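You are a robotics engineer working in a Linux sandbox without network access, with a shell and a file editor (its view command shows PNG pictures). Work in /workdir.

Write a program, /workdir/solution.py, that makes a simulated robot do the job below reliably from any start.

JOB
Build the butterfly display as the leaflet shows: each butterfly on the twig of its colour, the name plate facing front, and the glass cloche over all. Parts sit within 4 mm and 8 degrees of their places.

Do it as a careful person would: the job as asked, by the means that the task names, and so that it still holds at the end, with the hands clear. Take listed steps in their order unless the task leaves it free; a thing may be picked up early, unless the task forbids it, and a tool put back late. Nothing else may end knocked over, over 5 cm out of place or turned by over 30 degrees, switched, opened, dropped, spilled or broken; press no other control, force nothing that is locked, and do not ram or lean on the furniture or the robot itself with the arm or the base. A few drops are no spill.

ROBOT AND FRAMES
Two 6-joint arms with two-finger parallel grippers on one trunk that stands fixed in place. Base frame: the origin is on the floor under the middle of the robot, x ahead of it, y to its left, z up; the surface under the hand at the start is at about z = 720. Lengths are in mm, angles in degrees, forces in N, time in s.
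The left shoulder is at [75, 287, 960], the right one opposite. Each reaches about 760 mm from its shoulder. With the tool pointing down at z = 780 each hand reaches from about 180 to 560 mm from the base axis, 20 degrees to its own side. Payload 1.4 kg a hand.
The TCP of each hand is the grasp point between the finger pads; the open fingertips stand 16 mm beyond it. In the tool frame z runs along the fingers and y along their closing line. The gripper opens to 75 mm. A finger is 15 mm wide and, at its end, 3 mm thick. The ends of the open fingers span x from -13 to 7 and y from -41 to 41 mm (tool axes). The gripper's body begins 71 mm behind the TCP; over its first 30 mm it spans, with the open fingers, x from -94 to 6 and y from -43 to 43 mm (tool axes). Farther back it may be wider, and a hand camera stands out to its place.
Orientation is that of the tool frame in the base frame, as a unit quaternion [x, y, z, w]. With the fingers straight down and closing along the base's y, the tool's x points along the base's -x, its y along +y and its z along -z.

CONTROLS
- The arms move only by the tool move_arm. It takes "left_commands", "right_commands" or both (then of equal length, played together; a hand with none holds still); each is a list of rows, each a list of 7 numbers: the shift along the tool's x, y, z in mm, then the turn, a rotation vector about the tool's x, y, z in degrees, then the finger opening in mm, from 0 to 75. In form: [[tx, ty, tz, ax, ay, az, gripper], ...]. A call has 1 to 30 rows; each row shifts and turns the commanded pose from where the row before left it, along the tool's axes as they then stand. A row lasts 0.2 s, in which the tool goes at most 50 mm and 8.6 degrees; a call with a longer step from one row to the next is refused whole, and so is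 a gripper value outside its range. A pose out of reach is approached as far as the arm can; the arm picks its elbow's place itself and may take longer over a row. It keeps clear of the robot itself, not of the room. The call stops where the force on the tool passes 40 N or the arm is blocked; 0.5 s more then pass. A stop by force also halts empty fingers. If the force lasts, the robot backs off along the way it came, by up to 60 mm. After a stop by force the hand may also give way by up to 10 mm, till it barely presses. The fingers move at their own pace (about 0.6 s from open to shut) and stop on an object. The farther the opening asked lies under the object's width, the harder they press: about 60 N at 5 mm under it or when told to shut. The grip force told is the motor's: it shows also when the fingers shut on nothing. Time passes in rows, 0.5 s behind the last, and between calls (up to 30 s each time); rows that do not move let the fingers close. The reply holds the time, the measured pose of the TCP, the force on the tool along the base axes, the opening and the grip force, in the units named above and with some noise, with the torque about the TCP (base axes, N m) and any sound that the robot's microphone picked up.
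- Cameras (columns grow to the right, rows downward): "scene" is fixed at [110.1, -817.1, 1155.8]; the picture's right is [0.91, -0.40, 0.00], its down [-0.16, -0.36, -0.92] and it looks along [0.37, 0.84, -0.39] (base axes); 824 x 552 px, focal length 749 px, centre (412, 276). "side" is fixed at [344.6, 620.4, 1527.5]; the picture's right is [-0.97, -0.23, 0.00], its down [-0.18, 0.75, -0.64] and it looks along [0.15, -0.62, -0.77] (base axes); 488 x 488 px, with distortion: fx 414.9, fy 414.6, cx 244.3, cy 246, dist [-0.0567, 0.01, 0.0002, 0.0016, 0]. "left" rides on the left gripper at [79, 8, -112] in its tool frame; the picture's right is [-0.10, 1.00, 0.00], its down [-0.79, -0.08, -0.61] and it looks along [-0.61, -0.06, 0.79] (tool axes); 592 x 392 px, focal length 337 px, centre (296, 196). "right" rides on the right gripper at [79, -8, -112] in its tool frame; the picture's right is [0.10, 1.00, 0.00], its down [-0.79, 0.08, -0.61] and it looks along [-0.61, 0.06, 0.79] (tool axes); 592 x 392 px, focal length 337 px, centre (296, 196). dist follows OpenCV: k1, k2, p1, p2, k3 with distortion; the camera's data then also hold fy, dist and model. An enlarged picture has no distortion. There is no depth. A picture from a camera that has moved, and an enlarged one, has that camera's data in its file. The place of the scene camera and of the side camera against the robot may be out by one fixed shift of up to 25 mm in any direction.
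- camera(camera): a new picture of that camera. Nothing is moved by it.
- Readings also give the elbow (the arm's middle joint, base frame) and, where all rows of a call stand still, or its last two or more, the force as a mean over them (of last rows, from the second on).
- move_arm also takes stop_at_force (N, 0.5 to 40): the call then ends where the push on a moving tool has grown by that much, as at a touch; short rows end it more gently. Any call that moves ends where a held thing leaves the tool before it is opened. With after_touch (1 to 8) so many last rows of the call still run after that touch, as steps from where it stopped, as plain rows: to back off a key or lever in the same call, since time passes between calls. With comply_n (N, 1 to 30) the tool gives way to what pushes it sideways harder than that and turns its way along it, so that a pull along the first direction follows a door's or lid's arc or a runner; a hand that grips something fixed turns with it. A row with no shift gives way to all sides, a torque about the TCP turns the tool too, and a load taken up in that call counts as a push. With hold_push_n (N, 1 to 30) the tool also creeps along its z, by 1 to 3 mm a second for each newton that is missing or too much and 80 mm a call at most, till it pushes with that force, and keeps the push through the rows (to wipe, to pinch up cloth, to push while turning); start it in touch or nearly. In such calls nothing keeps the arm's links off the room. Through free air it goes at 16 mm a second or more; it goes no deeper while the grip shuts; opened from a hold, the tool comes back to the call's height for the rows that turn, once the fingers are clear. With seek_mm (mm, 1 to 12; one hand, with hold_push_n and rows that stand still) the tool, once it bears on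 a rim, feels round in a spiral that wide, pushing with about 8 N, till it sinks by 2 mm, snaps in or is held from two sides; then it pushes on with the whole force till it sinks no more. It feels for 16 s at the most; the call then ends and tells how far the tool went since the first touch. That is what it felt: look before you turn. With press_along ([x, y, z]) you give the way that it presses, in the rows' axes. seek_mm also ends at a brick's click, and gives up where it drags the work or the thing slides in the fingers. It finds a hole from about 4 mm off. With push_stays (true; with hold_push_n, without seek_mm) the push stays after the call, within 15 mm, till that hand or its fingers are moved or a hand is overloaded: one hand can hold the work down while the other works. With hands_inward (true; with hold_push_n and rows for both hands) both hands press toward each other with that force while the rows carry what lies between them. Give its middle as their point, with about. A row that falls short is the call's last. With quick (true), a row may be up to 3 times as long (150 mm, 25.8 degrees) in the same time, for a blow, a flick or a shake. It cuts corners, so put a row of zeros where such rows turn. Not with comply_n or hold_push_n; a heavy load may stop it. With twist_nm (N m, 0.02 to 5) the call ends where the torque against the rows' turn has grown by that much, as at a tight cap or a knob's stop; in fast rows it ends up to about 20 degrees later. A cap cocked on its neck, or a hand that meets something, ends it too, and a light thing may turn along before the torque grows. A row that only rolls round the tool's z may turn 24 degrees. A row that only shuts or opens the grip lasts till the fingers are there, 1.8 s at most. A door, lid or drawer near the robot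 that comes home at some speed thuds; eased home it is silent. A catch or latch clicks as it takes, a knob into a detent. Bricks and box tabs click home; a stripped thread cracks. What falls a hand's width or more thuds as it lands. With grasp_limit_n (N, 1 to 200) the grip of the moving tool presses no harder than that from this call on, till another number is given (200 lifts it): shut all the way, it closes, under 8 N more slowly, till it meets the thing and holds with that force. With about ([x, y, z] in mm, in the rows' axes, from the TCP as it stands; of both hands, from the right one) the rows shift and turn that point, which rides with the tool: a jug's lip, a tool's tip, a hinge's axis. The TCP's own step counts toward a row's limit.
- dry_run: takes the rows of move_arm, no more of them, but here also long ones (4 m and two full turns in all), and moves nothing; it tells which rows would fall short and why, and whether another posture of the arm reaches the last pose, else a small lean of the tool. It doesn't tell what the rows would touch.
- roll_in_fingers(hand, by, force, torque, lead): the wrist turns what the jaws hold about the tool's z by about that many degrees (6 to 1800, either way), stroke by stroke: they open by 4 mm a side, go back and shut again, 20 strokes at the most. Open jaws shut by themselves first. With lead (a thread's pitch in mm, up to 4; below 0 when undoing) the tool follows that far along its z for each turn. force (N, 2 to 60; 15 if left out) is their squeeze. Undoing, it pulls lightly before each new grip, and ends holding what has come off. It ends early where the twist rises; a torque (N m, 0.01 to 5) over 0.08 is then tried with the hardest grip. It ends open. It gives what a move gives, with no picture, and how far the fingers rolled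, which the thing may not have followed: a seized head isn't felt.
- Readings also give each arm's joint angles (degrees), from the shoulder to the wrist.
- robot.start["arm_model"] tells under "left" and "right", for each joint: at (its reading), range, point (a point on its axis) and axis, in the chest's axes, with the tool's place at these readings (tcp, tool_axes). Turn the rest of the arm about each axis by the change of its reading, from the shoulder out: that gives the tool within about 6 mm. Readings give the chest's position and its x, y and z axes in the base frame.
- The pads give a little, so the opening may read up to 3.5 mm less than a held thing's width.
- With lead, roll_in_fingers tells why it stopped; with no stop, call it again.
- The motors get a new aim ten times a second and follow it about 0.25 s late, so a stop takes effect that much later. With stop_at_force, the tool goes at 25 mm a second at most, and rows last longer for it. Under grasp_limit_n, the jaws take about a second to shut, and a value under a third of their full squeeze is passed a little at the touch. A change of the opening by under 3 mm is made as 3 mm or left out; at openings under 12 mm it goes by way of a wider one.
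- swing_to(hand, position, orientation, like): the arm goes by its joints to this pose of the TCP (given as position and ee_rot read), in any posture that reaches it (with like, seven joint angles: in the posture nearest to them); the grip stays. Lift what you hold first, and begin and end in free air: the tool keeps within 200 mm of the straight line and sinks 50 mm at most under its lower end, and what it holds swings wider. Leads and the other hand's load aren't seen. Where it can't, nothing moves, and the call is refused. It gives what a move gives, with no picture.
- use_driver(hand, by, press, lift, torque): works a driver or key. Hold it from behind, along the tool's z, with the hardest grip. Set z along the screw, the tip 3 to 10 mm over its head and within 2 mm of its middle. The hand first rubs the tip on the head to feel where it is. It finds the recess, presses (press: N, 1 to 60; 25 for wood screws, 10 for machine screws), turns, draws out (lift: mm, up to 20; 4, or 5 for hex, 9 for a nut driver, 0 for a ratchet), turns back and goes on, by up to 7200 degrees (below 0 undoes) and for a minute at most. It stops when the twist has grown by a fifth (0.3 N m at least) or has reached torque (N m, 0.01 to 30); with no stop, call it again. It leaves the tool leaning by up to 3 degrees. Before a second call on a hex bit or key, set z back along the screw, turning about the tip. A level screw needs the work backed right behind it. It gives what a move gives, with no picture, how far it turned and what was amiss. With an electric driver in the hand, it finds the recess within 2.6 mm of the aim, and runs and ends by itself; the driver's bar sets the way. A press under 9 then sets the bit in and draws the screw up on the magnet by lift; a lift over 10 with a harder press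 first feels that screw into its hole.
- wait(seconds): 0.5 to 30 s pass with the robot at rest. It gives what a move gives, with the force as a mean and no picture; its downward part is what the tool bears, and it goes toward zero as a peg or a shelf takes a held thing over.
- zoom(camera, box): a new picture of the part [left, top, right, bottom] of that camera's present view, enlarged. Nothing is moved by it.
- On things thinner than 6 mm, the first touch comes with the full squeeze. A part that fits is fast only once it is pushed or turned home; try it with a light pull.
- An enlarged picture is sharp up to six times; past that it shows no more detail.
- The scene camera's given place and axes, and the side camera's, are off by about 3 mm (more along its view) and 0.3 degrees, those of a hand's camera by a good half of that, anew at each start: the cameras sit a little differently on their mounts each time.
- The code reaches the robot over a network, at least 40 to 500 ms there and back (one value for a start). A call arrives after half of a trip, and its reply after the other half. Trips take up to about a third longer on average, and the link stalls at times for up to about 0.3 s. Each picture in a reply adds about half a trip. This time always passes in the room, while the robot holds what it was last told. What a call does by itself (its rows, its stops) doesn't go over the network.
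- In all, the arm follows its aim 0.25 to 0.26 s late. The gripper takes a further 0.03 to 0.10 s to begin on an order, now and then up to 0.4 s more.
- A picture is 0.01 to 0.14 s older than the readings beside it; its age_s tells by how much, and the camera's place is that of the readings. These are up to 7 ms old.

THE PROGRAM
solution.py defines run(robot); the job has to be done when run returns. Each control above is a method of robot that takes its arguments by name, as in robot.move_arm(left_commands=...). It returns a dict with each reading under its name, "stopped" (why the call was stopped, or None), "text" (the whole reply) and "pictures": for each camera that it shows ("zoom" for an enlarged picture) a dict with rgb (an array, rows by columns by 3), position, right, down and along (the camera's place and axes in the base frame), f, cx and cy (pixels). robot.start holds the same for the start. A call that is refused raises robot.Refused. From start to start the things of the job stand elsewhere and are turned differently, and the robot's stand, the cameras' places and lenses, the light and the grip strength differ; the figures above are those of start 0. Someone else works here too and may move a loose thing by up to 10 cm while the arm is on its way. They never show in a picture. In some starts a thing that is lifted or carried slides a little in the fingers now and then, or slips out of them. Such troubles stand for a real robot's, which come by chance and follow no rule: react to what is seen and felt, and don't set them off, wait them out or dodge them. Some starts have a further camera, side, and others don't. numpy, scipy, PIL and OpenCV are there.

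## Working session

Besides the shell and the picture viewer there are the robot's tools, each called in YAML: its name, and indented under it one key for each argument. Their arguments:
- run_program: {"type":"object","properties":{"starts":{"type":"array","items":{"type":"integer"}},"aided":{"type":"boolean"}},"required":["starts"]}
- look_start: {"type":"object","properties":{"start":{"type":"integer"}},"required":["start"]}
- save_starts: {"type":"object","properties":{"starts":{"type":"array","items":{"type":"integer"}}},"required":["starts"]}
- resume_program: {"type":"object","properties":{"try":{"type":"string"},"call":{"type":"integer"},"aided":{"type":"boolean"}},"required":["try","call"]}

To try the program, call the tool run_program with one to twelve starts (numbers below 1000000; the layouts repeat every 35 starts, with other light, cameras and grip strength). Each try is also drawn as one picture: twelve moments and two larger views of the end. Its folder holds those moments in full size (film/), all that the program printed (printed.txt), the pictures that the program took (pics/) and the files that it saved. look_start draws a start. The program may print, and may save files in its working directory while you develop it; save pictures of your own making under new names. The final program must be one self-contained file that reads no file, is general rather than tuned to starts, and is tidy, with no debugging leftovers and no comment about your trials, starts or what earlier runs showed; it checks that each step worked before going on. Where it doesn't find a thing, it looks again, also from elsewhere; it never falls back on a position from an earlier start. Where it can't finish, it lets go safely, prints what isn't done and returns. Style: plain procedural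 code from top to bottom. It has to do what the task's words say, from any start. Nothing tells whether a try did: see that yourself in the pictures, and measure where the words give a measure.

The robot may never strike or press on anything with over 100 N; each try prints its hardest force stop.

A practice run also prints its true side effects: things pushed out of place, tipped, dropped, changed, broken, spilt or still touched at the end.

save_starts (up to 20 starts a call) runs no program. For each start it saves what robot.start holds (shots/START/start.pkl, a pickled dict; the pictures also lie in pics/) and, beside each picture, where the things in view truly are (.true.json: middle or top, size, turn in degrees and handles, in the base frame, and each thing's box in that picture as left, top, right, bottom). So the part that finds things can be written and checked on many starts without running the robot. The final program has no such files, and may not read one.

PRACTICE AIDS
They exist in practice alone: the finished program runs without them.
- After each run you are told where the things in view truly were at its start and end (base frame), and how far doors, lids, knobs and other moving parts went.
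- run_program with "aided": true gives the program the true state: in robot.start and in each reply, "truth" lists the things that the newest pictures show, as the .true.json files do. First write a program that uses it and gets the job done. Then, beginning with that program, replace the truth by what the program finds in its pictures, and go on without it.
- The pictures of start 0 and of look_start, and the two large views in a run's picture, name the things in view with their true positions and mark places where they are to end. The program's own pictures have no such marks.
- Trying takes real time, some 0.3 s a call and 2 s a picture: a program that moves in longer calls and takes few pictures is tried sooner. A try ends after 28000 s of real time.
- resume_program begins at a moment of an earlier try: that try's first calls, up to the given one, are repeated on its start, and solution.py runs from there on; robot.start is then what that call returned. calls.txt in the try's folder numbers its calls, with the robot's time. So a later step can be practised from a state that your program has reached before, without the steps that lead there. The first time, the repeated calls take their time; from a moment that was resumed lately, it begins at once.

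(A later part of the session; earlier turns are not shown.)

```bash
cd /workdir && cat src/c_vision.py src/e_looking.py
```

```text
# ------------------------------------------------------------------ vision

# hue, half width of hue, least and most saturation, least and most brightness
COLOURS = {
    "moss": (76, 18, 0.40, 0.85, 0.15, 0.9), "green": (115, 22, 0.45, 1, 0.15, 1),
    "teal": (175, 20, 0.40, 1, 0.12, 1), "blue": (227, 16, 0.50, 1, 0.15, 1),
    "purple": (273, 18, 0.38, 1, 0.12, 1), "pink": (340, 14, 0.25, 0.62, 0.3, 1),
    "red": (4, 10, 0.64, 1, 0.15, 1), "orange": (25, 7, 0.74, 1, 0.33, 1),
    "yellow": (47, 8, 0.62, 1, 0.25, 1), "gold": (40, 6, 0.6, 0.9, 0.2, 0.85),
    "olive": (42, 10, 0.45, 0.8, 0.12, 0.6), "brown": (24, 5, 0.53, 0.88, 0.08, 0.48),
    "bark": (27, 7, 0.33, 0.62, 0.1, 0.55), "twig": (27, 7, 0.33, 0.62, 0.1, 0.55),
    "wood": (31, 6, 0.38, 0.7, 0.25, 1), "white": (30, 180, 0, 0.17, 0.35, 1),
    "stem": (35, 25, 0.08, 0.42, 0.2, 1), "pin": (30, 180, 0, 0.4, 0.1, 1),
    "shell": (43, 6, 0.62, 0.9, 0.25, 1), "mahogany": (16, 8, 0.4, 0.85, 0.08, 0.6),
    "wing": (30, 180, 0, 0.45, 0, 0.5), "scales": (23, 6, 0.4, 0.9, 0.03, 0.72),
    "black": (30, 180, 0, 1, 0, 0.2),
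}
MOSS_RGB, DIMMEST = np.array([0.37, 0.42, 0.215]), 0.04


def picture_from(shot, pose, point, balance, fingers, other_arm):
    """A picture with its camera's pose, its pixels per mm at a point and what blocks its view.

    The fingers' pieces are placed in the camera's frame, the other arm's in the table frame.
    """
    rgb = cv2.GaussianBlur(shot["rgb"].astype(np.float32), (0, 0), 0.8) * np.float32(balance / 255)
    return dict(log=np.log(rgb + DIMMEST), pose=pose, f=shot["f"], centre=np.array([shot["cx"], shot["cy"]]) - 0.5,
                scale=shot["f"] / norm(point - pose[:3, 3]), fingers=fingers, other_arm=other_arm, maps={})


def project(picture, points):
    local = (points - picture["pose"][:3, 3]) @ picture["pose"][:3, :3]
    return local[..., :2] / np.maximum(local[..., 2:], 1) * picture["f"] + picture["centre"]


def rays(picture, pixels):
    flat = (np.asarray(pixels) - picture["centre"]) / picture["f"]
    return unit(np.c_[flat, np.ones(len(flat))] @ picture["pose"][:3, :3].T)


def inside(picture, pixels, border=2):
    size = np.array(picture["log"].shape[1::-1])
    return ((pixels > border) & (pixels < size - 1 - border)).all(axis=-1)


def sample(image, pixels):
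    """The image's values at an array of rows by columns of pixel positions."""
    return cv2.remap(image, pixels.astype(np.float32), None, cv2.INTER_LINEAR,
                     borderMode=cv2.BORDER_REPLICATE)


def brush(picture, size):
    """A round kernel about size mm across."""
    return cv2.getStructuringElement(cv2.MORPH_ELLIPSE, (int(size * picture["scale"] / 2) * 2 + 3,) * 2)


def rim_lines(picture):
    """Thin lines that are greener than what lies beside them, as the edge of the glass is."""
    green = cv2.GaussianBlur(picture["log"][..., 1] - picture["log"][..., 0], (0, 0), 0.8)
    return np.tanh(np.maximum(cv2.morphologyEx(green, cv2.MORPH_TOPHAT, brush(picture, 7)) - 0.025, 0) / 0.08)


def mottled(picture, image):
    """The broad and mottled patches of an image, with their gaps filled."""
    shade, size = np.uint8(np.clip(picture["log"][..., 0] * 70 + 230, 0, 255)), len(brush(picture, 4))
    mottle = cv2.blur(np.float32(cv2.absdiff(shade, cv2.medianBlur(shade, size)).clip(0, 6)), (size, size))
    image = cv2.morphologyEx(image, cv2.MORPH_CLOSE, brush(picture, 0.6)) * np.clip(mottle - 1.3, 0, 1)
    return cv2.morphologyEx(image, cv2.MORPH_OPEN, brush(picture, 3))


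def colour_map(picture, colour, blur=0):
    """For each pixel, from 0 to 255, how well it matches a colour; the latest maps are kept."""
    maps = picture["maps"]
    if (colour, blur) in maps:
        image = maps.pop((colour, blur))
    elif blur:
        image = cv2.blur(colour_map(picture, colour), (2 * blur + 1, 2 * blur + 1))
    elif colour == "rim":
        image = np.uint8(255 * rim_lines(picture))
    else:
        hue, saturation, value = cv2.split(cv2.cvtColor(np.exp(picture["log"]) - DIMMEST, cv2.COLOR_RGB2HSV))
        middle, width, pale, deep, dark, bright = COLOURS[colour]
        misses = [(np.abs(wrap(hue - middle)) - width) / (0.5 * width), (pale - saturation) / 0.08,
                  (saturation - deep) / 0.08, (dark - value) / 0.07, (np.minimum(value, 1) - bright) / 0.12]
        image = np.clip(1 - np.max(misses, axis=0), 0, 1)
        image = np.uint8(255 * (mottled(picture, image) if colour == "scales" else image))
    if len(maps) > 18:
        del maps[next(iter(maps))]
    maps[colour, blur] = image
    return image


def likeness(picture, colour, pixels, blur=0):
    """From 0 to 1, how well the picture matches a colour at these pixels."""
    return sample(colour_map(picture, colour, blur), pixels) / 255


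def hidden(eye, points, blockers):
    """Which points cannot be seen from the eye because of (piece, pose) blockers."""
    blocked = np.zeros(len(points), bool)
    balls = np.array([pose @ piece["middle"] for piece, pose in blockers]).reshape(-1, 4)[:, :3] - eye
    sizes = np.array([piece["size"] for piece, _ in blockers])
    along = unit(points - eye) @ balls.T
    crossed = (norm(balls) ** 2 - along ** 2 < sizes ** 2) & (along - sizes < norm(points - eye)[:, None])
    for index in np.flatnonzero(crossed.any(axis=0)):
        (piece, pose), near = blockers[index], np.flatnonzero(crossed[:, index] & ~blocked)
        normals = piece["planes"][:, :3] @ pose[:3, :3].T
        offsets = piece["planes"][:, 3] + 0.25 - normals @ pose[:3, 3]
        start, end = points[near] @ normals.T + offsets, normals @ eye + offsets
        share = start / (start - end + 1e-9)
        enters = np.where(start > 0, np.where(end > 0, 2, share), 0).max(axis=1)
        leaves = np.where((start <= 0) & (end > 0), share, 1).min(axis=1)
        blocked[near] = enters < leaves
    return blocked


def unseen(picture, points, blockers):
    """Which points lie behind the blockers or the robot's hands in a picture."""
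    fingers = [(piece, picture["pose"] @ place) for piece, place in picture["fingers"]]
    return hidden(picture["pose"][:3, 3], points, [*blockers, *fingers, *picture["other_arm"]])


def outline(picture, name, pose, blockers):
    """The visible silhouette samples of a shape's pieces: place, tangent, outward, piece."""
    model, eye = SHAPES[name], picture["pose"][:3, 3]
    edges, owners = model["edges"], model["edges_owner"]
    view = apply(inv(pose), eye) - edges[:, :3]
    first, second = np.sum(edges[:, 6:9] * view, axis=1), np.sum(edges[:, 9:] * view, axis=1)
    keep = np.flatnonzero((first * second < 0) & np.isfinite(model["rough"][owners]))
    keep = keep[inside(picture, project(picture, apply(pose, edges[keep, :3])))]
    keep = keep[~unseen(picture, apply(pose, edges[keep, :3]), placed_pieces(name, pose) + blockers)]
    outward = edges[keep, 6:9] * np.abs(second[keep, None]) + edges[keep, 9:] * np.abs(first[keep, None])
    return edges[keep, :3], edges[keep, 3:6], unit(outward), owners[keep]


def find_edges(picture, points, tangents, outward, colours, reach):
    """Searches across each silhouette sample, reach mm each way, for the edge in the picture.

    Gives the normals of the planes through the eye and those edges, and their strengths.
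    """
    eye, pixels = picture["pose"][:3, 3], project(picture, points)
    across = np.cross(tangents, points - eye)
    across = unit(across * np.sign(np.sum(across * outward, axis=1))[:, None])
    normals = unit(project(picture, points + 0.05 * across) - pixels)
    spans = np.clip(reach * picture["f"] / norm(points - eye), 2, 40)[:, None]
    steps = np.arange(-int(spans.max()) - 4, int(spans.max()) + 5)
    line = pixels[:, None] + steps[:, None] * normals[:, None]
    profile = sample(picture["log"], line)
    change = profile[:, 4:-2] - profile[:, 2:-4]
    grey = change.mean(axis=2)
    contrast = np.hypot(grey, 1.5 * norm(change - grey[..., None]))
    strength = np.zeros_like(contrast)
    for colour in set(colours):
        rows = colours == colour
        if colour == "hole":
            contrast[rows] = np.maximum(grey[rows], 0)
            match = 1.0
        elif colour == "rim":
            contrast[rows] = likeness(picture, colour, line[rows], 1)[:, 3:-3] / 3
            match = 1.0
        elif colour == "knob":
            contrast[rows] = 2 * np.maximum(change[rows, :, 0] - change[rows, :, 1], 0)
            match = 1.0
        elif colour == "scales":
            like = likeness(picture, colour, line[rows], int(picture["scale"] / 2) + 1)
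            contrast[rows] = np.maximum(like[:, :-6] - like[:, 6:], 0) ** 2
            match = 1.0
        else:
            like = likeness(picture, colour, line[rows])
            match = (0.2 + 0.8 * np.maximum(like[:, :-6], like[:, 1:-5])) * (1 - 0.6 * like[:, 6:])
        strength[rows] = match * contrast[rows] / (contrast[rows] + 0.15)
    before, at, after = contrast[:, :-2], contrast[:, 1:-1], contrast[:, 2:]
    strength = strength[:, 1:-1] * ((at >= before) & (at > after))
    strength *= np.abs(steps[4:-4]) <= spans
    best = np.arange(len(points)), (strength * (1 - 0.4 * (steps[4:-4] / spans) ** 2)).argmax(axis=1)
    fine = (before - after)[best] / np.minimum(2 * (before - 2 * at + after)[best], -1e-6)
    found = pixels + (steps[4:-4][best[1]] + np.clip(fine, -0.5, 0.5))[:, None] * normals
    planes = unit(np.cross(rays(picture, found), tangents))
    return planes, strength[best] * inside(picture, found)


def moved(pose, step, centre):
    """The pose shifted and turned about a centre; step holds mm and degrees, table axes."""
    rotation = turn(step[..., 3:])
    return frame(rotation, centre - (rotation @ centre[..., None])[..., 0] + step[..., :3]) @ pose


def fit_edges(pictures, name, pose, doubt, blockers=(), reaches=(2.5, 1.5, 0.8, 0.6), slack=(0.7, 0.12)):
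    """Fits a thing's pose within its doubt, and the cameras' within their slack, to the edges seen.

    Doubt and slack are in mm and degrees. Gives the pose, the share of its outline
    that was found, the pictures with their new camera poses and the information matrix.
    """
    model, views = SHAPES[name], [dict(picture) for picture in pictures]
    prior = np.concatenate([np.repeat(each, 6 // len(each)) for each in [doubt] + [slack] * len(views)]) ** -2.0
    total = np.zeros(len(prior))
    for index, reach in enumerate(reaches):
        if index % 2 == 0:
            outlines = [outline(view, name, pose, list(blockers)) for view in views]
        found = {}
        for k, (view, (points, tangents, outward, owners)) in enumerate(zip(views, outlines), 1):
            if len(points) > 3:
                planes, strength = find_edges(view, apply(pose, points), tangents @ pose[:3, :3].T,
                                              outward @ pose[:3, :3].T, model["colours"][owners],
                                              reach + model["rough"][owners])
                found[k] = points, planes @ view["pose"][:3, :3], strength, model["rough"][owners]
        for _ in range(3):
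            centres = [apply(pose, model["middle"])] + [view["pose"][:3, 3] for view in views]
            matrix, vector, good, count = np.diag(prior), prior * total, 0, 10
            for k, (points, planes, strength, rough) in found.items():
                points, planes = apply(pose, points), planes @ views[k - 1]["pose"][:3, :3].T
                misses = np.sum(planes * (points - centres[k]), axis=1)
                grain = 0.2 + rough + 0.5 * norm(centres[0] - centres[k]) / views[k - 1]["f"]
                weights = strength / (1 + (misses / np.maximum(0.3 * reach, 0.6 * grain)) ** 2) / grain ** 2
                slopes = np.zeros((len(points), len(prior)))
                for mover, sign in ((0, 1), (k, -1)):
                    slopes[:, 6 * mover:6 * mover + 6] = sign * np.c_[
                        planes, np.radians(np.cross(points - centres[mover], planes))]
                matrix, vector = matrix + slopes.T * weights @ slopes, vector + slopes.T @ (weights * misses)
                good, count = good + np.sum((strength > 0.15) & (np.abs(misses) < 1.5 * grain)), count + len(points)
            steps = -np.linalg.solve(matrix, vector).reshape(-1, 6)
            total += steps.ravel()
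            pose = moved(pose, steps[0], centres[0])
            for view, step, centre in zip(views, steps[1:], centres[1:]):
                view["pose"] = moved(view["pose"], step, centre)
    return dict(pose=pose, support=good / count, pictures=views, information=matrix)


RANDOM = np.random.default_rng(0)
UNTELLING = (None, "hole", "pin", "twig", "wing", "knob")
FAINT = ("stem", "wood", "olive", "black")


def telling_spots(name):
    """Skin samples, about as many of each piece with a telling colour: place, normal, weight.

    An ornament also has spots round its body, which count against that colour.
    """
    model, chosen = SHAPES[name], []
    for index, piece in enumerate(model["pieces"]):
        if piece["colour"] not in UNTELLING:
            own = RANDOM.permutation(np.flatnonzero(model["skin_owner"] == index))
            chosen += list(own[:100 if index == 0 else 25 if piece["colour"] in FAINT else 50])
    spots, colours = np.c_[model["skin"][chosen], np.ones(len(chosen))], model["colours"][model["skin_owner"][chosen]]
    halo = spots[:100 * (name in RINGS)] * (1, 1, 1, 1, 1, 1, -1)
    halo[:, :3] += 2.5 * halo[:, 3:6]
    return np.r_[spots, halo], np.r_[colours, colours[:len(halo)]]


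SPOTS = {name: telling_spots(name) for name in SHAPES}
SPOTS["cloche"] = np.c_[ring(81.75, 0.5, sides=150), np.tile((0, 0, 1, 1), (150, 1))], np.full(150, "rim")


def spots_in_sight(picture, name, pose, blockers):
    """The spots that are in sight, and some beside the outline that count against a colour."""
    (spots, colours), eye = SPOTS[name], picture["pose"][:3, 3]
    seen = ~unseen(picture, apply(pose, spots[:, :3]), placed_pieces(name, pose) + blockers) & (spots[:, 6] > 0)
    points, _, outward, owners = outline(picture, name, pose, blockers)
    shades, view = SHAPES[name]["colours"][owners], unit(apply(inv(pose), eye) - points)
    outward = unit(outward - view * np.sum(outward * view, axis=1)[:, None])
    halo = RANDOM.permutation(np.flatnonzero(~np.isin(shades, [*UNTELLING[1:], "rim"])))[:seen.sum() // 3]
    return (np.r_[spots[seen], np.c_[points + 2 * outward, outward, -np.ones(len(view))][halo]],
            np.r_[colours[seen], shades[halo]])


def colour_tallies(pictures, spot_sets, poses, blur):
    """For each colour and pose, how many spots agree with the pictures and how many are seen."""
    tallies, axes = {}, np.swapaxes(poses[:, :3, :3], 1, 2)
    for picture, (spots, colours) in zip(pictures, spot_sets):
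        points = spots[:, :3] @ axes + poses[:, None, :3, 3]
        view, pixels = picture["pose"][:3, 3] - points, project(picture, points)
        facing = np.einsum("...i,...i", unit(view), spots[:, 3:6] @ axes)
        facing = np.where(spots[:, 6] > 0, 3 * facing, 2 - 5 * np.abs(facing))
        weights = spots[:, 6] * np.clip(facing, 0, 1) * inside(picture, pixels)
        size = int(blur * picture["f"] / norm(picture["pose"][:3, 3] - poses[0, :3, 3]))
        for colour in set(colours):
            rows = colours == colour
            agreed = likeness(picture, colour, pixels[:, rows], size) * weights[:, rows]
            counts = np.array([agreed, np.maximum(weights[:, rows], 0)]).sum(axis=2)
            tallies[colour] = tallies.get(colour, 0) + counts
    return tallies


def colour_scores(pictures, spot_sets, poses, blur):
    """For each pose, up to 1, how well the colours in the pictures agree with the spots."""
    agreed, seen = sum(colour_tallies(pictures, spot_sets, poses, blur).values(), np.zeros((2, len(poses))))
    return agreed / (seen + 8)


def search(pictures, name, seeds, doubt, blockers=None, rounds=7, count=400):
    """Improves poses by trial: copies the best ones with ever smaller random changes.

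    doubt gives the first changes in mm and degrees. With blockers the seeds lie
    close together, and only what is in sight at the first counts. Gives pose and score.
    """
    spot_sets = [SPOTS[name] if blockers is None else spots_in_sight(picture, name, seeds[0], blockers)
                 for picture in pictures]
    poses, spread = np.asarray(seeds), np.repeat(doubt, 6 // len(doubt))
    middle = np.r_[SHAPES[name]["middle"], 1]
    for index in range(rounds + 1):
        scores = colour_scores(pictures, spot_sets, poses, 2.0 if index < 4 else 0.7)
        if blockers is not None:
            strays = np.c_[((poses - seeds[0]) @ middle)[:, :3], turn_of(poses @ inv(seeds[0]))]
            scores -= 0.006 * norm(strays / spread) ** 2
        best = poses[np.argsort(-scores)[:count // 16]]
        parents = best[RANDOM.integers(len(best), size=count)]
        steps = RANDOM.normal(size=(count, 6)) * spread * 0.7 ** index
        poses = np.concatenate([best, moved(parents, steps, (parents @ middle)[:, :3])])
    return best[0], scores.max()


# ----------------------------------------------------------------- looking

def photograph(cell, arm, point, radius):
    """A picture by this hand's camera, enlarged to a ball round a point."""
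    local = apply(inv(tool_of(arm) @ arm["camera"]), point)
    half = np.clip(radius * arm["f"] / max(local[2], 1) / arm["size"][1], 1 / 12, 0.5) * arm["size"]
    middle = np.clip(arm["centre"] + arm["f"] * local[:2] / max(local[2], 1), half, arm["size"] - half)
    reply = cell["robot"].zoom(camera=arm["hand"], box=[*map(float, middle - half), *map(float, middle + half)])
    shot = reply["pictures"]["zoom"]
    joints = joints_for(arm["hand"], camera_of(shot) @ inv(arm["lens"]))
    fingers = [(piece, inv(arm["camera"]) @ place) for piece, place in hand_pieces(arm["width"])[:8]]
    other = other_arm(cell, arm)
    picture = picture_from(shot, true_tool(arm, joints) @ arm["camera"], point, arm["balance"], fingers,
                           arm_pieces(other, other["joints"], other["width"]))
    return dict(picture, joints=joints, play=arm["play"])


def standing_pieces(cell, without=()):
    """The pieces of all things at rest that can hide something."""
    return [piece for name, pose in cell["poses"].items() if name not in without
            for piece in placed_pieces(name, pose)]


def viewpoints(arm, point, distances, pitches):
    """Reachable joint angles that show a point beyond the fingertips, with the camera's places."""
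    yaw, pitch, distance = (grid.ravel() for grid in
                            np.meshgrid(np.arange(-120, 121, 12.0), pitches, distances))
    tools = pointing(yaw, pitch)
    cameras = tools @ arm["camera"]
    eyes = point - distance[:, None] * (cameras[:, :3, :3] @ unit(np.array([0, -0.3, 1])))
    tools[:, :3, 3] = eyes - cameras[:, :3, 3]
    joints = rough_joints(arm, tools)
    reachable = joint_room(joints) > 4
    return joints[reachable], eyes[reachable]


def go_to_best(cell, arm, joints, costs, gap=25):
    """Travels to the cheapest of these postures that is clear; tells whether there was one."""
    other = other_arm(cell, arm)
    cloud = obstacles(cell, arm, other_at=other["joints"] if other["holds"] else REST)
    clear = (goal for goal in joints[np.argsort(costs)] if clearance(carried_pieces(arm, goal), cloud, gap) >= gap)
    return any(try_travel(cell, arm, goal) for goal in itertools.islice(clear, 8))


def look_at(cell, arm, point, radius, count, distances, side=np.zeros(3)):
    """Pictures of a ball round a point, from directions that differ well and lie toward a side."""
    pictures, other = [], other_arm(cell, arm)
    if norm(tool_of(other)[:2, 3] - point[:2]) < 300:
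        stand_back(cell, other)
    joints, eyes = viewpoints(arm, point, distances, (-8, 4, 14, 24, 34))
    blind = hidden(point, eyes, [(piece, pose) for piece, pose in standing_pieces(cell)
                                 if depth_in(piece, apply(inv(pose), [point]))[0] < -3])
    for _ in range(count):
        costs = (np.abs(joints - arm["joints"]).max(axis=1) / 8 + norm(eyes - point) / 12 + 25 * blind
                 - 70 * np.minimum(unit(eyes - point) @ side, 0.6))
        for picture in pictures:
            apart = np.degrees(np.arccos(np.clip(unit(eyes - point) @ unit(picture["pose"][:3, 3] - point), -1, 1)))
            costs += np.maximum(40 - apart, 0) ** 2 / 20
        if not go_to_best(cell, arm, joints, costs):
            raise Trouble("the %s hand finds no place to look from" % arm["hand"])
        pictures.append(photograph(cell, arm, point, radius))
    return pictures


def blobs(picture, colour, least):
    """Rays to the patches of a colour, largest first, with their areas in square radians."""
    mask = (colour_map(picture, colour, 1) > 127).astype(np.uint8)
    _, _, stats, middles = cv2.connectedComponentsWithStats(mask)
    areas = stats[1:, cv2.CC_STAT_AREA] / picture["f"] ** 2
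    order = [index for index in np.argsort(-areas) if areas[index] > least]
    return rays(picture, middles[1:][order]), areas[order]


def sight_base(picture, guess, doubt):
    """The base's pose in one picture, with the weights of its six values; None if unsure."""
    for _ in range(3):
        pose = search([picture], "base", [guess], doubt, [])[0]
        turns = fit_edges([picture], "base", pose, (20, 10), reaches=(5, 4, 3, 2))["pose"] @ spin(2, np.arange(0, 360, 1.5))
        pose = turns[colour_scores([picture], [SPOTS["base"]], turns, 2).argmax()]
        fit = fit_edges([picture], "base", pose, (20, 10), reaches=(4, 3, 2.5, 1.5, 1, 0.7), slack=(0.4, 0.04))
        if fit["support"] > 0.72:
            return fit["pose"], np.linalg.cholesky(inv(inv(fit["information"])[:6, :6])).T
    return None


def find_base(cell):
    """Looks over the table for the moss and makes the base's frame the table frame."""
    for point, hand in itertools.product(((490, -50, 0), (430, 100, 0), (520, -200, 0)), HANDS[::-1]):
        arm, point = cell["arms"][hand], np.array(point, float)
        joints, eyes = viewpoints(arm, point, (360, 390), (4, 16))
        travel(cell, arm, joints[np.abs(joints - REST).max(axis=1).argmin()])
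        picture = photograph(cell, arm, point, 190)
        eye = picture["pose"][:3, 3]
        for ray in blobs(picture, "moss", 0.01)[0][:3]:
            middle = eye - ray * eye[2] / ray[2]
            sighting = sight_base(photograph(cell, arm, middle, 100), shift(middle), (12, 2))
            if sighting:
                base = shift(sighting[0][:2, 3].tolist() + [0]) @ spin(2, heading(sighting[0][:, 0]))
                for each in cell["arms"].values():
                    each["mount"] = inv(base) @ each["mount"]
                cell["poses"].update(base=np.eye(4), tray=np.eye(4))
                return
        travel(cell, arm, REST)
    raise Trouble("the base was not found")


def calibrate(cell, arm):
    """Fits the arm's mounting, joint offsets and camera to pictures of the base."""
    start, values, sightings, used, greens = dict(arm), np.zeros(18), [], [], []
    doubts, middle = np.repeat([25, 2, 1.5, 1.5, 1.5, 0.2], 3), SHAPES["base"]["middle"]
    shoulder = shift(SHOULDER[arm["hand"]])

    def tuned(values):
        return dict(mount=start["mount"] @ shoulder @ twist(values[:6]) @ inv(shoulder),
                    offsets=values[6:12], camera=arm["lens"] @ twist(values[12:]))

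    def residuals(values):
        joints, play, seen, weights = map(np.array, zip(*sightings))
        trial = dict(arm, play=play, **tuned(values))
        bases = true_tool(trial, joints) @ trial["camera"] @ seen
        errors = np.c_[bases[:, :3, :3] @ middle + bases[:, :3, 3] - middle, turn_of(bases)]
        return np.r_[(weights @ errors[..., None]).ravel(), values / doubts]

    while len(sightings) < 10:
        if len(used) > 18:
            raise Trouble("the %s camera does not see the base well" % arm["hand"])
        early = len(sightings) < 2
        joints, eyes = viewpoints(arm, np.zeros(3), (330, 400) if early else (250, 320, 400), (-8, 4, 16, 28, 38))
        tips = true_tool(arm, joints)[:, 2, 3]
        costs = np.abs(joints - arm["joints"]).max(axis=1) / 8 + 1000 * (tips < (150 if early else 100))
        if used:
            costs -= np.min([norm((joints - each) * (2, 1, 1, 1, 1, 0.5)) for each in used], axis=0)
        go_to_best(cell, arm, joints, costs, 50 if early else 25)
        used.append(arm["joints"])
        picture = photograph(cell, arm, np.zeros(3), 130 if early else 95)
        sighting = sight_base(picture, np.eye(4), (15, 2) if len(sightings) < 3 else (5, 1))
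        if sighting:
            sightings.append((picture["joints"], picture["play"], inv(picture["pose"]) @ sighting[0], sighting[1]))
            values = least_squares(residuals, values, 4, 2.5)
            arm.update(tuned(values))
            moss = project(picture, apply(sighting[0], ring(55, 0)))
            greens.append(np.exp(np.median(sample(picture["log"], moss[None])[0], axis=0)) - DIMMEST)
    arm["balance"] = MOSS_RGB / np.median(greens, axis=0)
```

```bash
cd /workdir && cat src/f_finding.py src/g_planning.py
```

```text
# ----------------------------------------------------------------- finding

BUTTERFLIES = [colour + " butterfly" for colour in (*LOWER_SLEEVES, *UPPER_SLEEVES)]
KEY_COLOURS = {"lower branch": ("green", "blue", "orange"), "upper branch": ("purple", "teal", "pink"),
               "toadstool": ("red",), "snail": ("shell",), "fir cone": ("scales",), "name plate": ("gold",),
               **{name: (name.split()[0], "brown") for name in BUTTERFLIES}}
LEFT_PLACES = [(60, 180), (-130, 190), (-140, 380), (-40, 480)]
RIGHT_PLACES = [(-110, -30), (0, -170), (-50, -330)]
ALL_PLACES = [(x, y) for x in (-150, 50) for y in range(-400, 501, 180)]
LIKELY, SURE = 0.38, 0.55
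STANDING, TIGHT = (3, 3, 1, 0.1, 0.1, 0.1), (0.3, 0.04)
NEAR, FAR = (2.5, 1.5, 0.8, 0.6), (8, 6, 4, 2.5, 1.5, 0.8)
FRONT, PIVOT = np.array([-1.0, 0.0, 0.0]), (0, 0, 9)
HOLDERS = {"name plate": shift([(-140, 0, -31)]),
           **dict.fromkeys(BUTTERFLIES, shift([(*at, -31.4) for at in RACK_HOLES]))}
ATTITUDES = frame(Rotation.random(900, 0).as_matrix())
UPRIGHTS = spin(2, np.arange(0, 360, 10.0))
STABLE_TILTS = {"fir cone": (0, 90), "snail": (0, 90), "toadstool": (0, 76, 156)}


def attitudes_of(name):
    """Sets of attitudes in which a part may lie."""
    if name in STABLE_TILTS:
        return [turns @ spin(1, tilt) for tilt in STABLE_TILTS[name]
                for turns in np.split(UPRIGHTS, 3 if tilt == 90 else 1)]
    return [UPRIGHTS, ATTITUDES]


def plausibility(name, pose):
    """Below 1 for a pose in which a part would not rest by itself."""
    unsteady = min(abs(tilt_of(pose) - tilt) for tilt in STABLE_TILTS.get(name, [tilt_of(pose)]))
    return np.interp(unsteady, (15, 35), (1, 0.75))


def middle_of(name, pose):
    return apply(pose, SHAPES[name]["middle"])


def in_sight(picture, points, blockers=()):
    seen = inside(picture, project(picture, points))
    seen[seen] = ~unseen(picture, points[seen], blockers)
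    return seen


def height_over_floor(name, poses):
    corners = SHAPES[name]["hull"]["corners"] @ np.swapaxes(poses[..., :3, :3], -1, -2) + poses[..., None, :3, 3]
    return (corners[..., 2] - floor_under(corners)).min(axis=-1)


def is_free(point, known):
    """Whether a point lies clear of the known things."""
    return all(norm(apply(pose, SHAPES[name]["cloud"]) - point).min() > 6
               for name, pose in known.items() if name != "tray")


def glimpses(pictures, colour, size, known):
    """Points at which patches of a colour, about size mm across, line up in the pictures."""
    heights, lines = np.arange(-42, 150, 2.0), []
    alike = [(pose @ piece["middle"])[:3] for name, place in known.items()
             for piece, pose in placed_pieces(name, place) if piece["colour"] == colour]
    for picture in pictures:
        eye = picture["pose"][:3, 3]
        for ray, area in zip(*blobs(picture, colour, (0.3 * size / eye[2]) ** 2)):
            explained = any(norm(np.cross(point - eye, ray)) < 7 for point in alike)
            if ray[2] < -0.3 and area < (2 * size / eye[2]) ** 2 and not explained:
                lines.append(eye + np.outer((heights - eye[2]) / ray[2], ray))
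    if not lines:
        return []
    points = np.concatenate(lines[:300])
    agreed, count = np.zeros(len(points)), np.full(len(points), 1.0)
    for picture in pictures:
        pixels, seen = project(picture, points)[None], in_sight(picture, points)
        blur = int(0.25 * size * picture["f"] / picture["pose"][2, 3])
        near, wide = (likeness(picture, colour, pixels, each)[0] for each in (blur, 6 * blur + 3))
        agreed, count = agreed + seen * (near - wide), count + seen
    scores = (agreed / count * (np.abs(points[:, 0] + 10) < 280) * (np.abs(points[:, 1]) < 650)
              * ((points[:, 2] < 45) | (norm(points[:, :2]) < 110)))
    chosen = []
    for index in np.argsort(-scores)[:1500]:
        point = points[index]
        if scores[index] > 0.1 and len(chosen) < 6 and all(norm(point - each) > size for each in chosen):
            if is_free(point, known):
                chosen.append(point)
    return chosen


def wing_colour(pictures, name, pose, spot_sets):
    """The colour that most of a butterfly's wing spots show, if any shows clearly."""
    wings = [spots[(colours == name.split()[0]) & (spots[:, 6] > 0)] for spots, colours in spot_sets]
    votes = {colour: colour_scores(pictures, [(spots, np.full(len(spots), colour)) for spots in wings],
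                                   pose[None], 0.5)[0] for colour in (*LOWER_SLEEVES, *UPPER_SLEEVES)}
    return max(votes, key=votes.get) if max(votes.values()) > 0.3 else None


def rating_of(name, fit, blockers):
    """From 0 to 1, how well the pictures bear out a fitted part's outline and each of its colours."""
    pictures, pose = fit["pictures"], fit["pose"]
    spot_sets = [spots_in_sight(picture, name, pose, blockers) for picture in pictures]
    shares = [(max(agreed[0], 0) + 3) / (seen[0] + 5)
              for colour, (agreed, seen) in colour_tallies(pictures, spot_sets, pose[None], 0.5).items()
              if colour not in FAINT] or [0.6]
    rating = np.sqrt(np.exp(np.mean(np.log(shares))) * fit["support"])
    if name in BUTTERFLIES and pose[2, 3] < 10:
        rating *= {name.split()[0]: 1, None: 0.75}.get(wing_colour(pictures, name, pose, spot_sets), 0.4)
    return rating


def match(cell, pictures, name, pose, doubt, slack=(0.9, 0.15)):
    """Fits a part near a pose to the pictures; gives its pose and a rating from 0 to 1."""
    blockers = standing_pieces(cell, [name])
    fits = [fit_edges(pictures, name, start, doubt, blockers, slack=slack)
            for start in (pose, search(pictures, name, [pose], doubt, blockers)[0])]
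    return max(((fit["pose"], rating_of(name, fit, blockers)) for fit in fits), key=lambda guess: guess[1])


def note_move(cell, name, change):
    """Notes that a thing has moved, and with it all that is seated on it."""
    cell["poses"][name] = change @ cell["poses"][name]
    for part in cell["done"]:
        if SEATS[part][0] == name and part in cell["poses"]:
            note_move(cell, part, change)


def host_fit(pictures, host, pose, blockers, reaches=NEAR):
    """Fits the cameras to a host that stands at a pose; a branch may have turned and tipped in its socket."""
    return fit_edges(pictures, host, pose, (0.1, 2 if host in STANDS else 0.3), blockers, reaches,
                     (reaches[0] / 2, 0.15))


def host_starts(host, pose):
    """The poses from which a host is sought, the likeliest first."""
    if host not in STANDS:
        return [pose]
    pivot = apply(pose, PIVOT)
    upright = moved(pose, np.r_[0, 0, 0, turn_of(swing(pose[:3, 2], UP))], pivot)
    turns = np.r_[np.outer((0, -4, 4, -8, 8), UP), ring(4, 0, sides=6)]
    return [pose, *moved(upright, np.c_[0 * turns, turns], pivot)]


def registered(cell, pictures, host, blockers=()):
    """The pictures with their cameras placed by a host that they show; None if they do not show it."""
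    known, blockers = cell["poses"][host], standing_pieces(cell, [host]) + list(blockers)
    enough, fits = 0.35 if host == "base" else 0.5, []
    for picture in pictures:
        best = dict(support=enough, pose=known, pictures=[picture])
        for reaches, start in itertools.product((NEAR, FAR), host_starts(host, known)):
            if best["support"] < 0.72:
                fit = host_fit([picture], host, start, blockers, reaches)
                fit["support"] -= 0.04 * (start is not known) + 0.12 * (reaches is FAR)
                best = max(best, fit, key=lambda each: each["support"])
        fits.append(best)
    if all(each["support"] == enough for each in fits):
        return None
    joint = []
    for pose in (each["pose"] for each in fits if each["support"] > enough):
        views = [dict(each["pictures"][0], pose=shift(middle_of(host, pose) - middle_of(host, each["pose"]))
                      @ each["pictures"][0]["pose"]) for each in fits]
        joint.append(host_fit(views, host, pose, blockers))
    fit = max(joint, key=lambda each: each["support"])
    if host in STANDS:
        note_move(cell, host, shift(apply(known, PIVOT) - apply(fit["pose"], PIVOT)) @ fit["pose"] @ inv(known))
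    return [dict(view, pose=cell["poses"][host] @ inv(fit["pose"]) @ view["pose"]) for view in fit["pictures"]]


def follow_leads(cell, pictures, name, leads):
    """The poses that (point, seed poses) leads come to, with their ratings, best first."""
    found = []
    for point, seeds in leads:
        views = [picture for picture in pictures if in_sight(picture, point[None])[0]]
        views = sorted(views, key=lambda view: norm(view["pose"][:3, 3] - point))[:4]
        if name in STABLE_TILTS and views and norm(point[:2]) > 110:
            way = unit(sum(unit(view["pose"][:3, 3] - point) for view in views))
            seeds = np.r_[seeds, shift(np.outer(-height_over_floor(name, seeds), way / way[2])) @ seeds]
        heights = height_over_floor(name, seeds)
        seeds = seeds[(heights > -8) & ((heights < 20) | (norm(point[:2]) < 110))]
        if len(seeds) and views:
            doubt = (2, 8) if len(seeds) > 1 else (1, 2)
            found.append((*search(views, name, seeds, doubt, rounds=5, count=160), views))
    found = sorted(found, key=lambda guess: -guess[1])[:5]
    found = [match(cell, views, name, pose, (2, 6)) for pose, _, views in found]
    return sorted(((pose, rating * plausibility(name, pose)) for pose, rating in found), key=lambda guess: -guess[1])


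def guesses(cell, pictures, name):
    """Poses that a part may have anywhere in these pictures, with their ratings, best first."""
    if name == "cloche":
        return [cloche_guess(cell, pictures)]
    found = follow_leads(cell, pictures, name, [(middle_of(name, pose), pose[None]) for pose in HOLDERS.get(name, ())])
    known = {other: pose for other, pose in cell["poses"].items() if other not in (name, "cloche")}
    for colour in KEY_COLOURS[name]:
        if found and found[0][1] > 0.68:
            break
        corners = np.concatenate([piece["corners"] for piece in SHAPES[name]["pieces"] if piece["colour"] == colour])
        key, size = (corners.min(axis=0) + corners.max(axis=0)) / 2, min(np.ptp(corners, axis=0).max(), 25)
        leads = [(point, shift(point) @ turns @ shift(-key))
                 for point in glimpses(pictures, colour, size, known) for turns in attitudes_of(name)]
        found += [guess for guess in follow_leads(cell, pictures, name, leads)
                  if is_free(middle_of(name, guess[0]), known)]
        found.sort(key=lambda guess: -guess[1])
    return found


def cloche_guess(cell, pictures):
    """The pose of the cloche upright on the tray, found by its rim, and its rating."""
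    places = shift(sheet((-150, 100, TRAY), (330, 0, 0), (0, 430, 0), 4))
    scores = colour_scores(pictures, [SPOTS["cloche"]] * len(pictures), places, 3)
    pose, _ = search(pictures, "cloche", places[np.argsort(-scores)[:25]], (2, 2, 0.5, 0, 0, 0))
    return match(cell, pictures, "cloche", pose, STANDING)


def nearer_arm(cell, point):
    return min(cell["arms"].values(), key=lambda arm: norm(apply(arm["mount"], SHOULDER[arm["hand"]]) - point))


def survey(cell, places, count, side=np.zeros(3)):
    """Wide pictures of these places on the table."""
    pictures = []
    for place in places:
        point = np.r_[place, -20.0]
        pictures += look_at(cell, nearer_arm(cell, point), point, 150, count, (340, 400), side)
    return pictures


def take_stock(cell):
    """Looks over the tray and notes where each part lies, or seems to."""
    pictures = survey(cell, LEFT_PLACES, 2)
    pose, rating = cloche_guess(cell, pictures)
    if rating > SURE - 0.1:
        cell["poses"]["cloche"] = pose
    pictures += survey(cell, RIGHT_PLACES, 2, FRONT)
    for name in sorted(KEY_COLOURS, key=lambda name: name in RINGS):
        for pose, rating in guesses(cell, pictures, name)[:1]:
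            if rating > LIKELY:
                cell["poses"][name] = pose


def inspect(cell, name, pose):
    """Looks closely at a place where a part should be; tells whether it is there."""
    point, host = middle_of(name, pose), SEATS[name][0]
    near = host in cell["poses"] and norm(seat_of(cell, name)[:3, 3] - pose[:3, 3]) < 15
    arm, side = nearer_arm(cell, point), pose[:3, :3] @ FRONT * (name in HOLDERS and not near)
    if name == "cloche":
        pictures = look_at(cell, arm, pose[:3, 3], 105, 3, (300, 350, 400, 450))
    else:
        pictures = look_at(cell, arm, point, SHAPES[name]["radius"] + 25, 2 + (name in RINGS), (200, 250, 320),
                           -side if side[2] < -0.4 else side)
    if near:
        pictures = registered(cell, pictures, host, placed_pieces(name, pose)) or pictures
    pose, rating = match(cell, pictures, name, pose, STANDING if name == "cloche" and not near else (2, 5))
    if rating * plausibility(name, pose) < (SURE if near else 0.72):
        pose, rating = max([(pose, rating * plausibility(name, pose))] + guesses(cell, pictures, name),
                           key=lambda guess: guess[1])
    if name in RINGS and tilt_of(pose) < 22 and not near:
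        pose = moved(pose, np.r_[0, 0, 0, turn_of(swing(pose[:3, 2], UP))], middle_of(name, pose))
    sure = rating > SURE - 0.1 * (name == "cloche")
    if sure:
        cell["poses"][name] = pose
    return sure


def locate(cell, name):
    """Makes sure where a part lies: where it was last seen, else round there, else anywhere."""
    if name in cell["poses"]:
        last = cell["poses"].pop(name)
        cell["hints"][name] = middle_of(name, last)[:2]
        if inspect(cell, name, last):
            return
    hint = cell["hints"].get(name, (-40, -250 if name in HOLDERS else 300))
    for place in [hint] + sorted(ALL_PLACES, key=lambda place: norm(np.subtract(place, hint))):
        for pose, rating in guesses(cell, survey(cell, [place], 3), name)[:2]:
            if rating > LIKELY and inspect(cell, name, pose):
                return
    raise Trouble("it was not found")


# ---------------------------------------------------------------- planning

def grips_for(*holds):
    """Ways to hold a part, from (point, width, fingertips' reach past it, cost, headings, pitches)."""
    rows = np.array([(*point, width, bite, cost + abs(pitch) / 15, yaw, pitch)
                     for point, width, bite, cost, headings, pitches in holds
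                     for yaw in headings for pitch in pitches], float)
    width, bite, cost, yaw, pitch = rows[:, 3:].T
    return dict(tools=shift(rows[:, :3]) @ pointing(yaw, pitch) @ shift(np.outer(bite - 16, UP)),
                widths=width, costs=cost)


def sleeve_holds(sleeves):
    return [((*polar(radius, angle), top - 5), 12.2, 3, 6 * (radius > 0), range(0, 360, 15), range(-135, 136, 15))
            for radius, angle, top in sleeves.values()]


AROUND, LEANS, FINE_LEANS = range(0, 360, 10), range(-130, 131, 10), range(-130, 131, 5)
GRIPS = {
    "fir cone": grips_for(((0, 0, 23), 20.6, 5, 0, AROUND, LEANS),
                          ((0, 0, 17), 20, 4, 3, AROUND, [*range(-150, -89, 5), *range(90, 151, 5)])),
    "toadstool": grips_for(((0, 0, 33), 25, 5, 0, AROUND, LEANS),
                           ((0, 0, 17), 12.5, 3, 0, AROUND, [*range(-170, -89, 10), *range(90, 181, 10)])),
    "snail": grips_for(((0, 0, 20), 20, 4, 0, AROUND, LEANS)),
    "name plate": grips_for(((0, 0, 22), 5, 5, 0, (90, -90), FINE_LEANS),
                            ((0, 0, 20), 56, -1, 8, (0, 180), FINE_LEANS),
                            ((0, 0, 20), 56, -4, 9, (0, 180), FINE_LEANS)),
    "lower branch": grips_for(((0, 0, 52), 27, 8, 0, AROUND, LEANS), *sleeve_holds(LOWER_SLEEVES)),
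    "upper branch": grips_for(((0, 0, 47), 19, 5, 2, AROUND, LEANS), *sleeve_holds(UPPER_SLEEVES)),
    "cloche": grips_for(((0, 0, 202), 26, 7, 0, AROUND, range(-90, 91, 5))),
    **dict.fromkeys(BUTTERFLIES, grips_for(*[
        ((0, 0, height), 12, bite, cost + extra, headings, FINE_LEANS)
        for height, bite, cost in ((17, 2, 0), (18.5, 2, 1), (18, 0, 2))
        for headings, extra in (((90, -90), 0), ((79, 101, -79, -101), 1.5), ((0, 12, -12, 180, 168, -168), 6))])),
}
# what each part sits on, where on that, and how deep it goes in
SEATS = {
    **{name: ("base", shift(*at, -8.7), 8.7) for name, at in RINGS.items()},
    "name plate": ("base", shift(SLOT_X, 0, -9), 9),
    "lower branch": ("base", shift(TRUNK_X, 0, -13.3), 13.3),
    "upper branch": ("lower branch", shift(0, 0, 50.2), 13.8),
    **{colour + " butterfly": (host, shift(*polar(radius, angle), top - 12), 12)
       for host, sleeves in (("lower branch", LOWER_SLEEVES), ("upper branch", UPPER_SLEEVES))
       for colour, (radius, angle, top) in sleeves.items()},
    "cloche": ("base", shift(0, 0, -8.3), 7),
}
ROUND = (*RINGS, "cloche")
LYING_TILT = {"lower branch": 35, "upper branch": 0, "fir cone": 90, "snail": 90, "toadstool": 76}
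# the holders on the tray that take each part, and the steps in degrees in which it fits them
SOCKETS = {"name plate": (HOLDERS["name plate"], 180),
           **dict.fromkeys(STANDS, (shift([(*at, -32) for at in STANDS.values()]), 90)),
           **{name: (HOLDERS[name], 20) for name in BUTTERFLIES}}
HAND_CORNERS = np.concatenate([apply(place, piece["corners"]) for piece, place in hand_pieces(30)])
BACK_OFF, LIFT, CLOCHE_LIFT, SPARE_OPENING = 45.0, 35.0, 200.0, 14.0
TIGHTEST, NEVER = -2.5, -999.0


def seat_of(cell, name):
    host, place, _ = SEATS[name]
    return cell["poses"][host] @ place


def true_seat(cell, name):
    """A part's seat with each branch in the middle of its play."""
    host, place, _ = SEATS[name]
    return (true_seat(cell, host) if host in STANDS else cell["poses"][host]) @ place


def holder_of(cell, name):
    return next((arm for arm in cell["arms"].values() if arm["holds"] == name), None)


def reach_merits(cell, name, pose, tools):
    """For each hand and grip, 0 or less: how far the joints stay from their limits at this pose."""
    tools = pose @ tools
    above = np.flatnonzero((tools[:, 2, :3] @ HAND_CORNERS.T).min(axis=1) + tools[:, 2, 3] > TABLE)
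    lift = shift(0, 0, CLOCHE_LIFT if name == "cloche" else LIFT)
    stages = np.array([tools[above], tools[above] @ shift(0, 0, -BACK_OFF), lift @ tools[above]])
    merits = np.full((2, len(tools)), NEVER)
    for side, hand in enumerate(HANDS):
        room = joint_room(rough_joints(cell["arms"][hand], stages)).min(axis=0)
        merits[side, above] = np.where(room > 1, np.minimum(room, 12) - 12, NEVER)
    return merits


def fits_hand(name, tool, width):
    """Whether the shut hand touches a part only with its pads."""
    own = apply(inv(tool), SHAPES[name]["cloud"])
    return all(depth_in(piece, own - place[:3, 3]).max() < -0.1 for piece, place in hand_pieces(width + 2))


def gap_at(arm, tool, width, cloud):
    """The least gap round the shut hand at a pose, and round the open hand on its way there."""
    gap = 6.0
    for back, spare in ((0, 0), (0, SPARE_OPENING), (BACK_OFF / 3, SPARE_OPENING), (BACK_OFF, SPARE_OPENING)):
        if gap > TIGHTEST:
            pieces = arm_pieces(arm, motor_joints(arm, tool @ shift(0, 0, -back)), width + spare)
            gap = min(gap, clearance(pieces if spare else pieces[:8], cloud, 6))
    return gap


def rocked(pose, yaws, tilts, yaw_cost):
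    """A butterfly's pose turned on its pin and tipped toward the robot, each with its cost."""
    return [(shift(pose[:3, 3]) @ shift(0, 0, 10) @ spin(1, -tilt) @ shift(0, 0, -10) @ frame(pose[:3, :3])
             @ spin(2, yaw), yaw_cost * abs(yaw) + 1.5 * tilt) for yaw in yaws for tilt in tilts]


def starts_for(name, pose):
    """The poses that the grip may be aimed at, each with its cost."""
    return rocked(pose, (0,), (0, 4), 0) if name in BUTTERFLIES and tilt_of(pose) < 15 else [(pose, 0)]


def ends_for(name, seat):
    """The poses in which a part may go into its seat, each with its cost."""
    if name in BUTTERFLIES:
        return rocked(seat, (0, -3, 3), (0, 2), 1.2)
    return [(pose, 0) for pose in (seat @ UPRIGHTS if name in ROUND else [seat])]


def free_spots(cloud, radius):
    """Up to eight points of the tray, well apart, with more than this radius free round them."""
    spots, found = sheet((-150, -420, 0), (270, 0, 0), (0, 840, 0), 15), []
    free = cKDTree(cloud[:2, (cloud[2] < 100) & (cloud[2] > TRAY + 1)].T).query(spots[:, :2])[0]
    while len(found) < 8 and free.max() > radius:
        found.append(spots[free.argmax()])
        free[norm(spots - found[-1]) < 90] = 0
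    return found


def stopovers(cell, name, pose, cloud):
    """Where a part can be set down to be gripped anew: free holders and free places on the tray."""
    others = np.array([middle_of(other, place)[:2] for other, place in cell["poses"].items() if other != name])
    holders, step = SOCKETS.get(name, ((), 360))
    found = [place @ spin(2, yaw) for place in holders if norm(others - place[:2, 3]).min() > 40
             for yaw in range(0, 360, step)]
    attitudes = [frame(pose[:3, :3])] if name not in HOLDERS or tilt_of(pose) > 45 else []
    attitudes += [spin(1, LYING_TILT[name])] if name in LYING_TILT else []
    for spot in free_spots(cloud, SHAPES[name]["radius"] + 3):
        for attitude, yaw in itertools.product(attitudes, range(0, 360, 20)):
            placed = shift(spot) @ spin(2, yaw) @ attitude @ shift(-SHAPES[name]["middle"])
            found.append(shift(0, 0, -height_over_floor(name, placed)) @ placed)
    return [(pose, 0) for pose in found]


def best_chain(merits, stages):
    """The best (from pose, to pose, grip) moves through stages of poses, with their merit."""
    totals, choices = np.zeros(len(stages[0])), []
    for here, there in zip(stages, stages[1:]):
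        held = totals[:, None] + merits[here]
        placed = held.max(axis=0) + merits[there]
        grips, totals = placed.argmax(axis=1), placed.max(axis=1)
        choices.append((here, there, held[:, grips].argmax(axis=0), grips))
    index, chain = totals.argmax(), []
    for here, there, origins, grips in choices[::-1]:
        chain.insert(0, (here[origins[index]], there[index], grips[index]))
        index = origins[index]
    return totals.max(), chain


def plan(cell, name, regrip=False):
    """The next move of a part: into its seat, or to a stopover if no one grip will do."""
    cloud, holder = obstacles(cell, cell["arms"]["left"], [name]), holder_of(cell, name)
    tools, widths, costs = (GRIPS[name][key] for key in ("tools", "widths", "costs"))
    if holder:
        tools, widths, costs = np.r_[[inv(holder["held"])], tools], np.r_[holder["width"], widths], np.r_[0, costs]
    now = held_pose(holder) if holder else cell["poses"][name]
    poses, merits, checked = [], np.zeros((0, 2 * len(tools)), np.float32), set()

    def add(options):
        nonlocal merits
        poses.extend(pose for pose, _ in options)
        rows = [(reach_merits(cell, name, pose, tools) - cost - costs / 2).ravel() for pose, cost in options]
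        merits = np.vstack([merits, *rows], dtype=np.float32)
        return np.arange(len(poses) - len(options), len(poses))

    def check(row, column):
        side, grip = divmod(column, len(tools))
        checked.add((row, column))
        if not (holder and grip == 0) and not fits_hand(name, tools[grip], widths[grip]):
            merits[:, [grip, grip + len(tools)]] = NEVER
            return False
        gap = gap_at(cell["arms"][HANDS[side]], poses[row] @ tools[grip], widths[grip], cloud)
        merits[row, column] += 1 - 0.4 * (6 - gap) ** 2 + 8 * min(gap, 0) if gap > TIGHTEST else NEVER
        return gap > TIGHTEST

    def solve(stages):
        for effort in range(2500):
            merit, chain = best_chain(merits, stages)
            fresh = [(row, grip) for *rows, grip in chain for row in rows if (row, grip) not in checked]
            if merit < NEVER / 2 or not fresh:
                return merit - 20 * len(chain), chain
            if all(check(row, grip) for row, grip in fresh):
                for row, grip in fresh:
                    merits[row, grip] += effort / 100
        return NEVER, []

    starts, ends = add(starts_for(name, now)), add(ends_for(name, seat_of(cell, name)))
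    if holder:
        column = HANDS.index(holder["hand"]) * len(tools)
        merits[:, len(tools) - column] = merits[starts] = NEVER
        merits[0, column] = 0
        checked.add((0, column))
    merit, chain = (NEVER, []) if regrip else solve([starts, ends])
    if merit < -55 and not (merit > NEVER / 2 and (holder or name in HOLDERS)):
        stops = add(stopovers(cell, name, now, cloud))
        if holder:
            merits[stops, len(tools) - column] = NEVER
        for count in (1, 2):
            if len(stops) and merit < -55 - 45 * (count - 1):
                merit, chain = max((merit, chain), solve([starts] + [stops] * count + [ends]))
        if holder and len(stops) and merit < NEVER / 2:
            merit, chain = solve([starts, stops])
    if merit < NEVER / 2:
        raise Trouble("no grip reaches both the part and its seat")
    start, end, column = chain[0]
    side, grip = divmod(column, len(tools))
    return dict(hand=HANDS[side], tool=tools[grip], width=widths[grip], start=poses[start], end=poses[end],
                final=end in ends, merit=merit)
```

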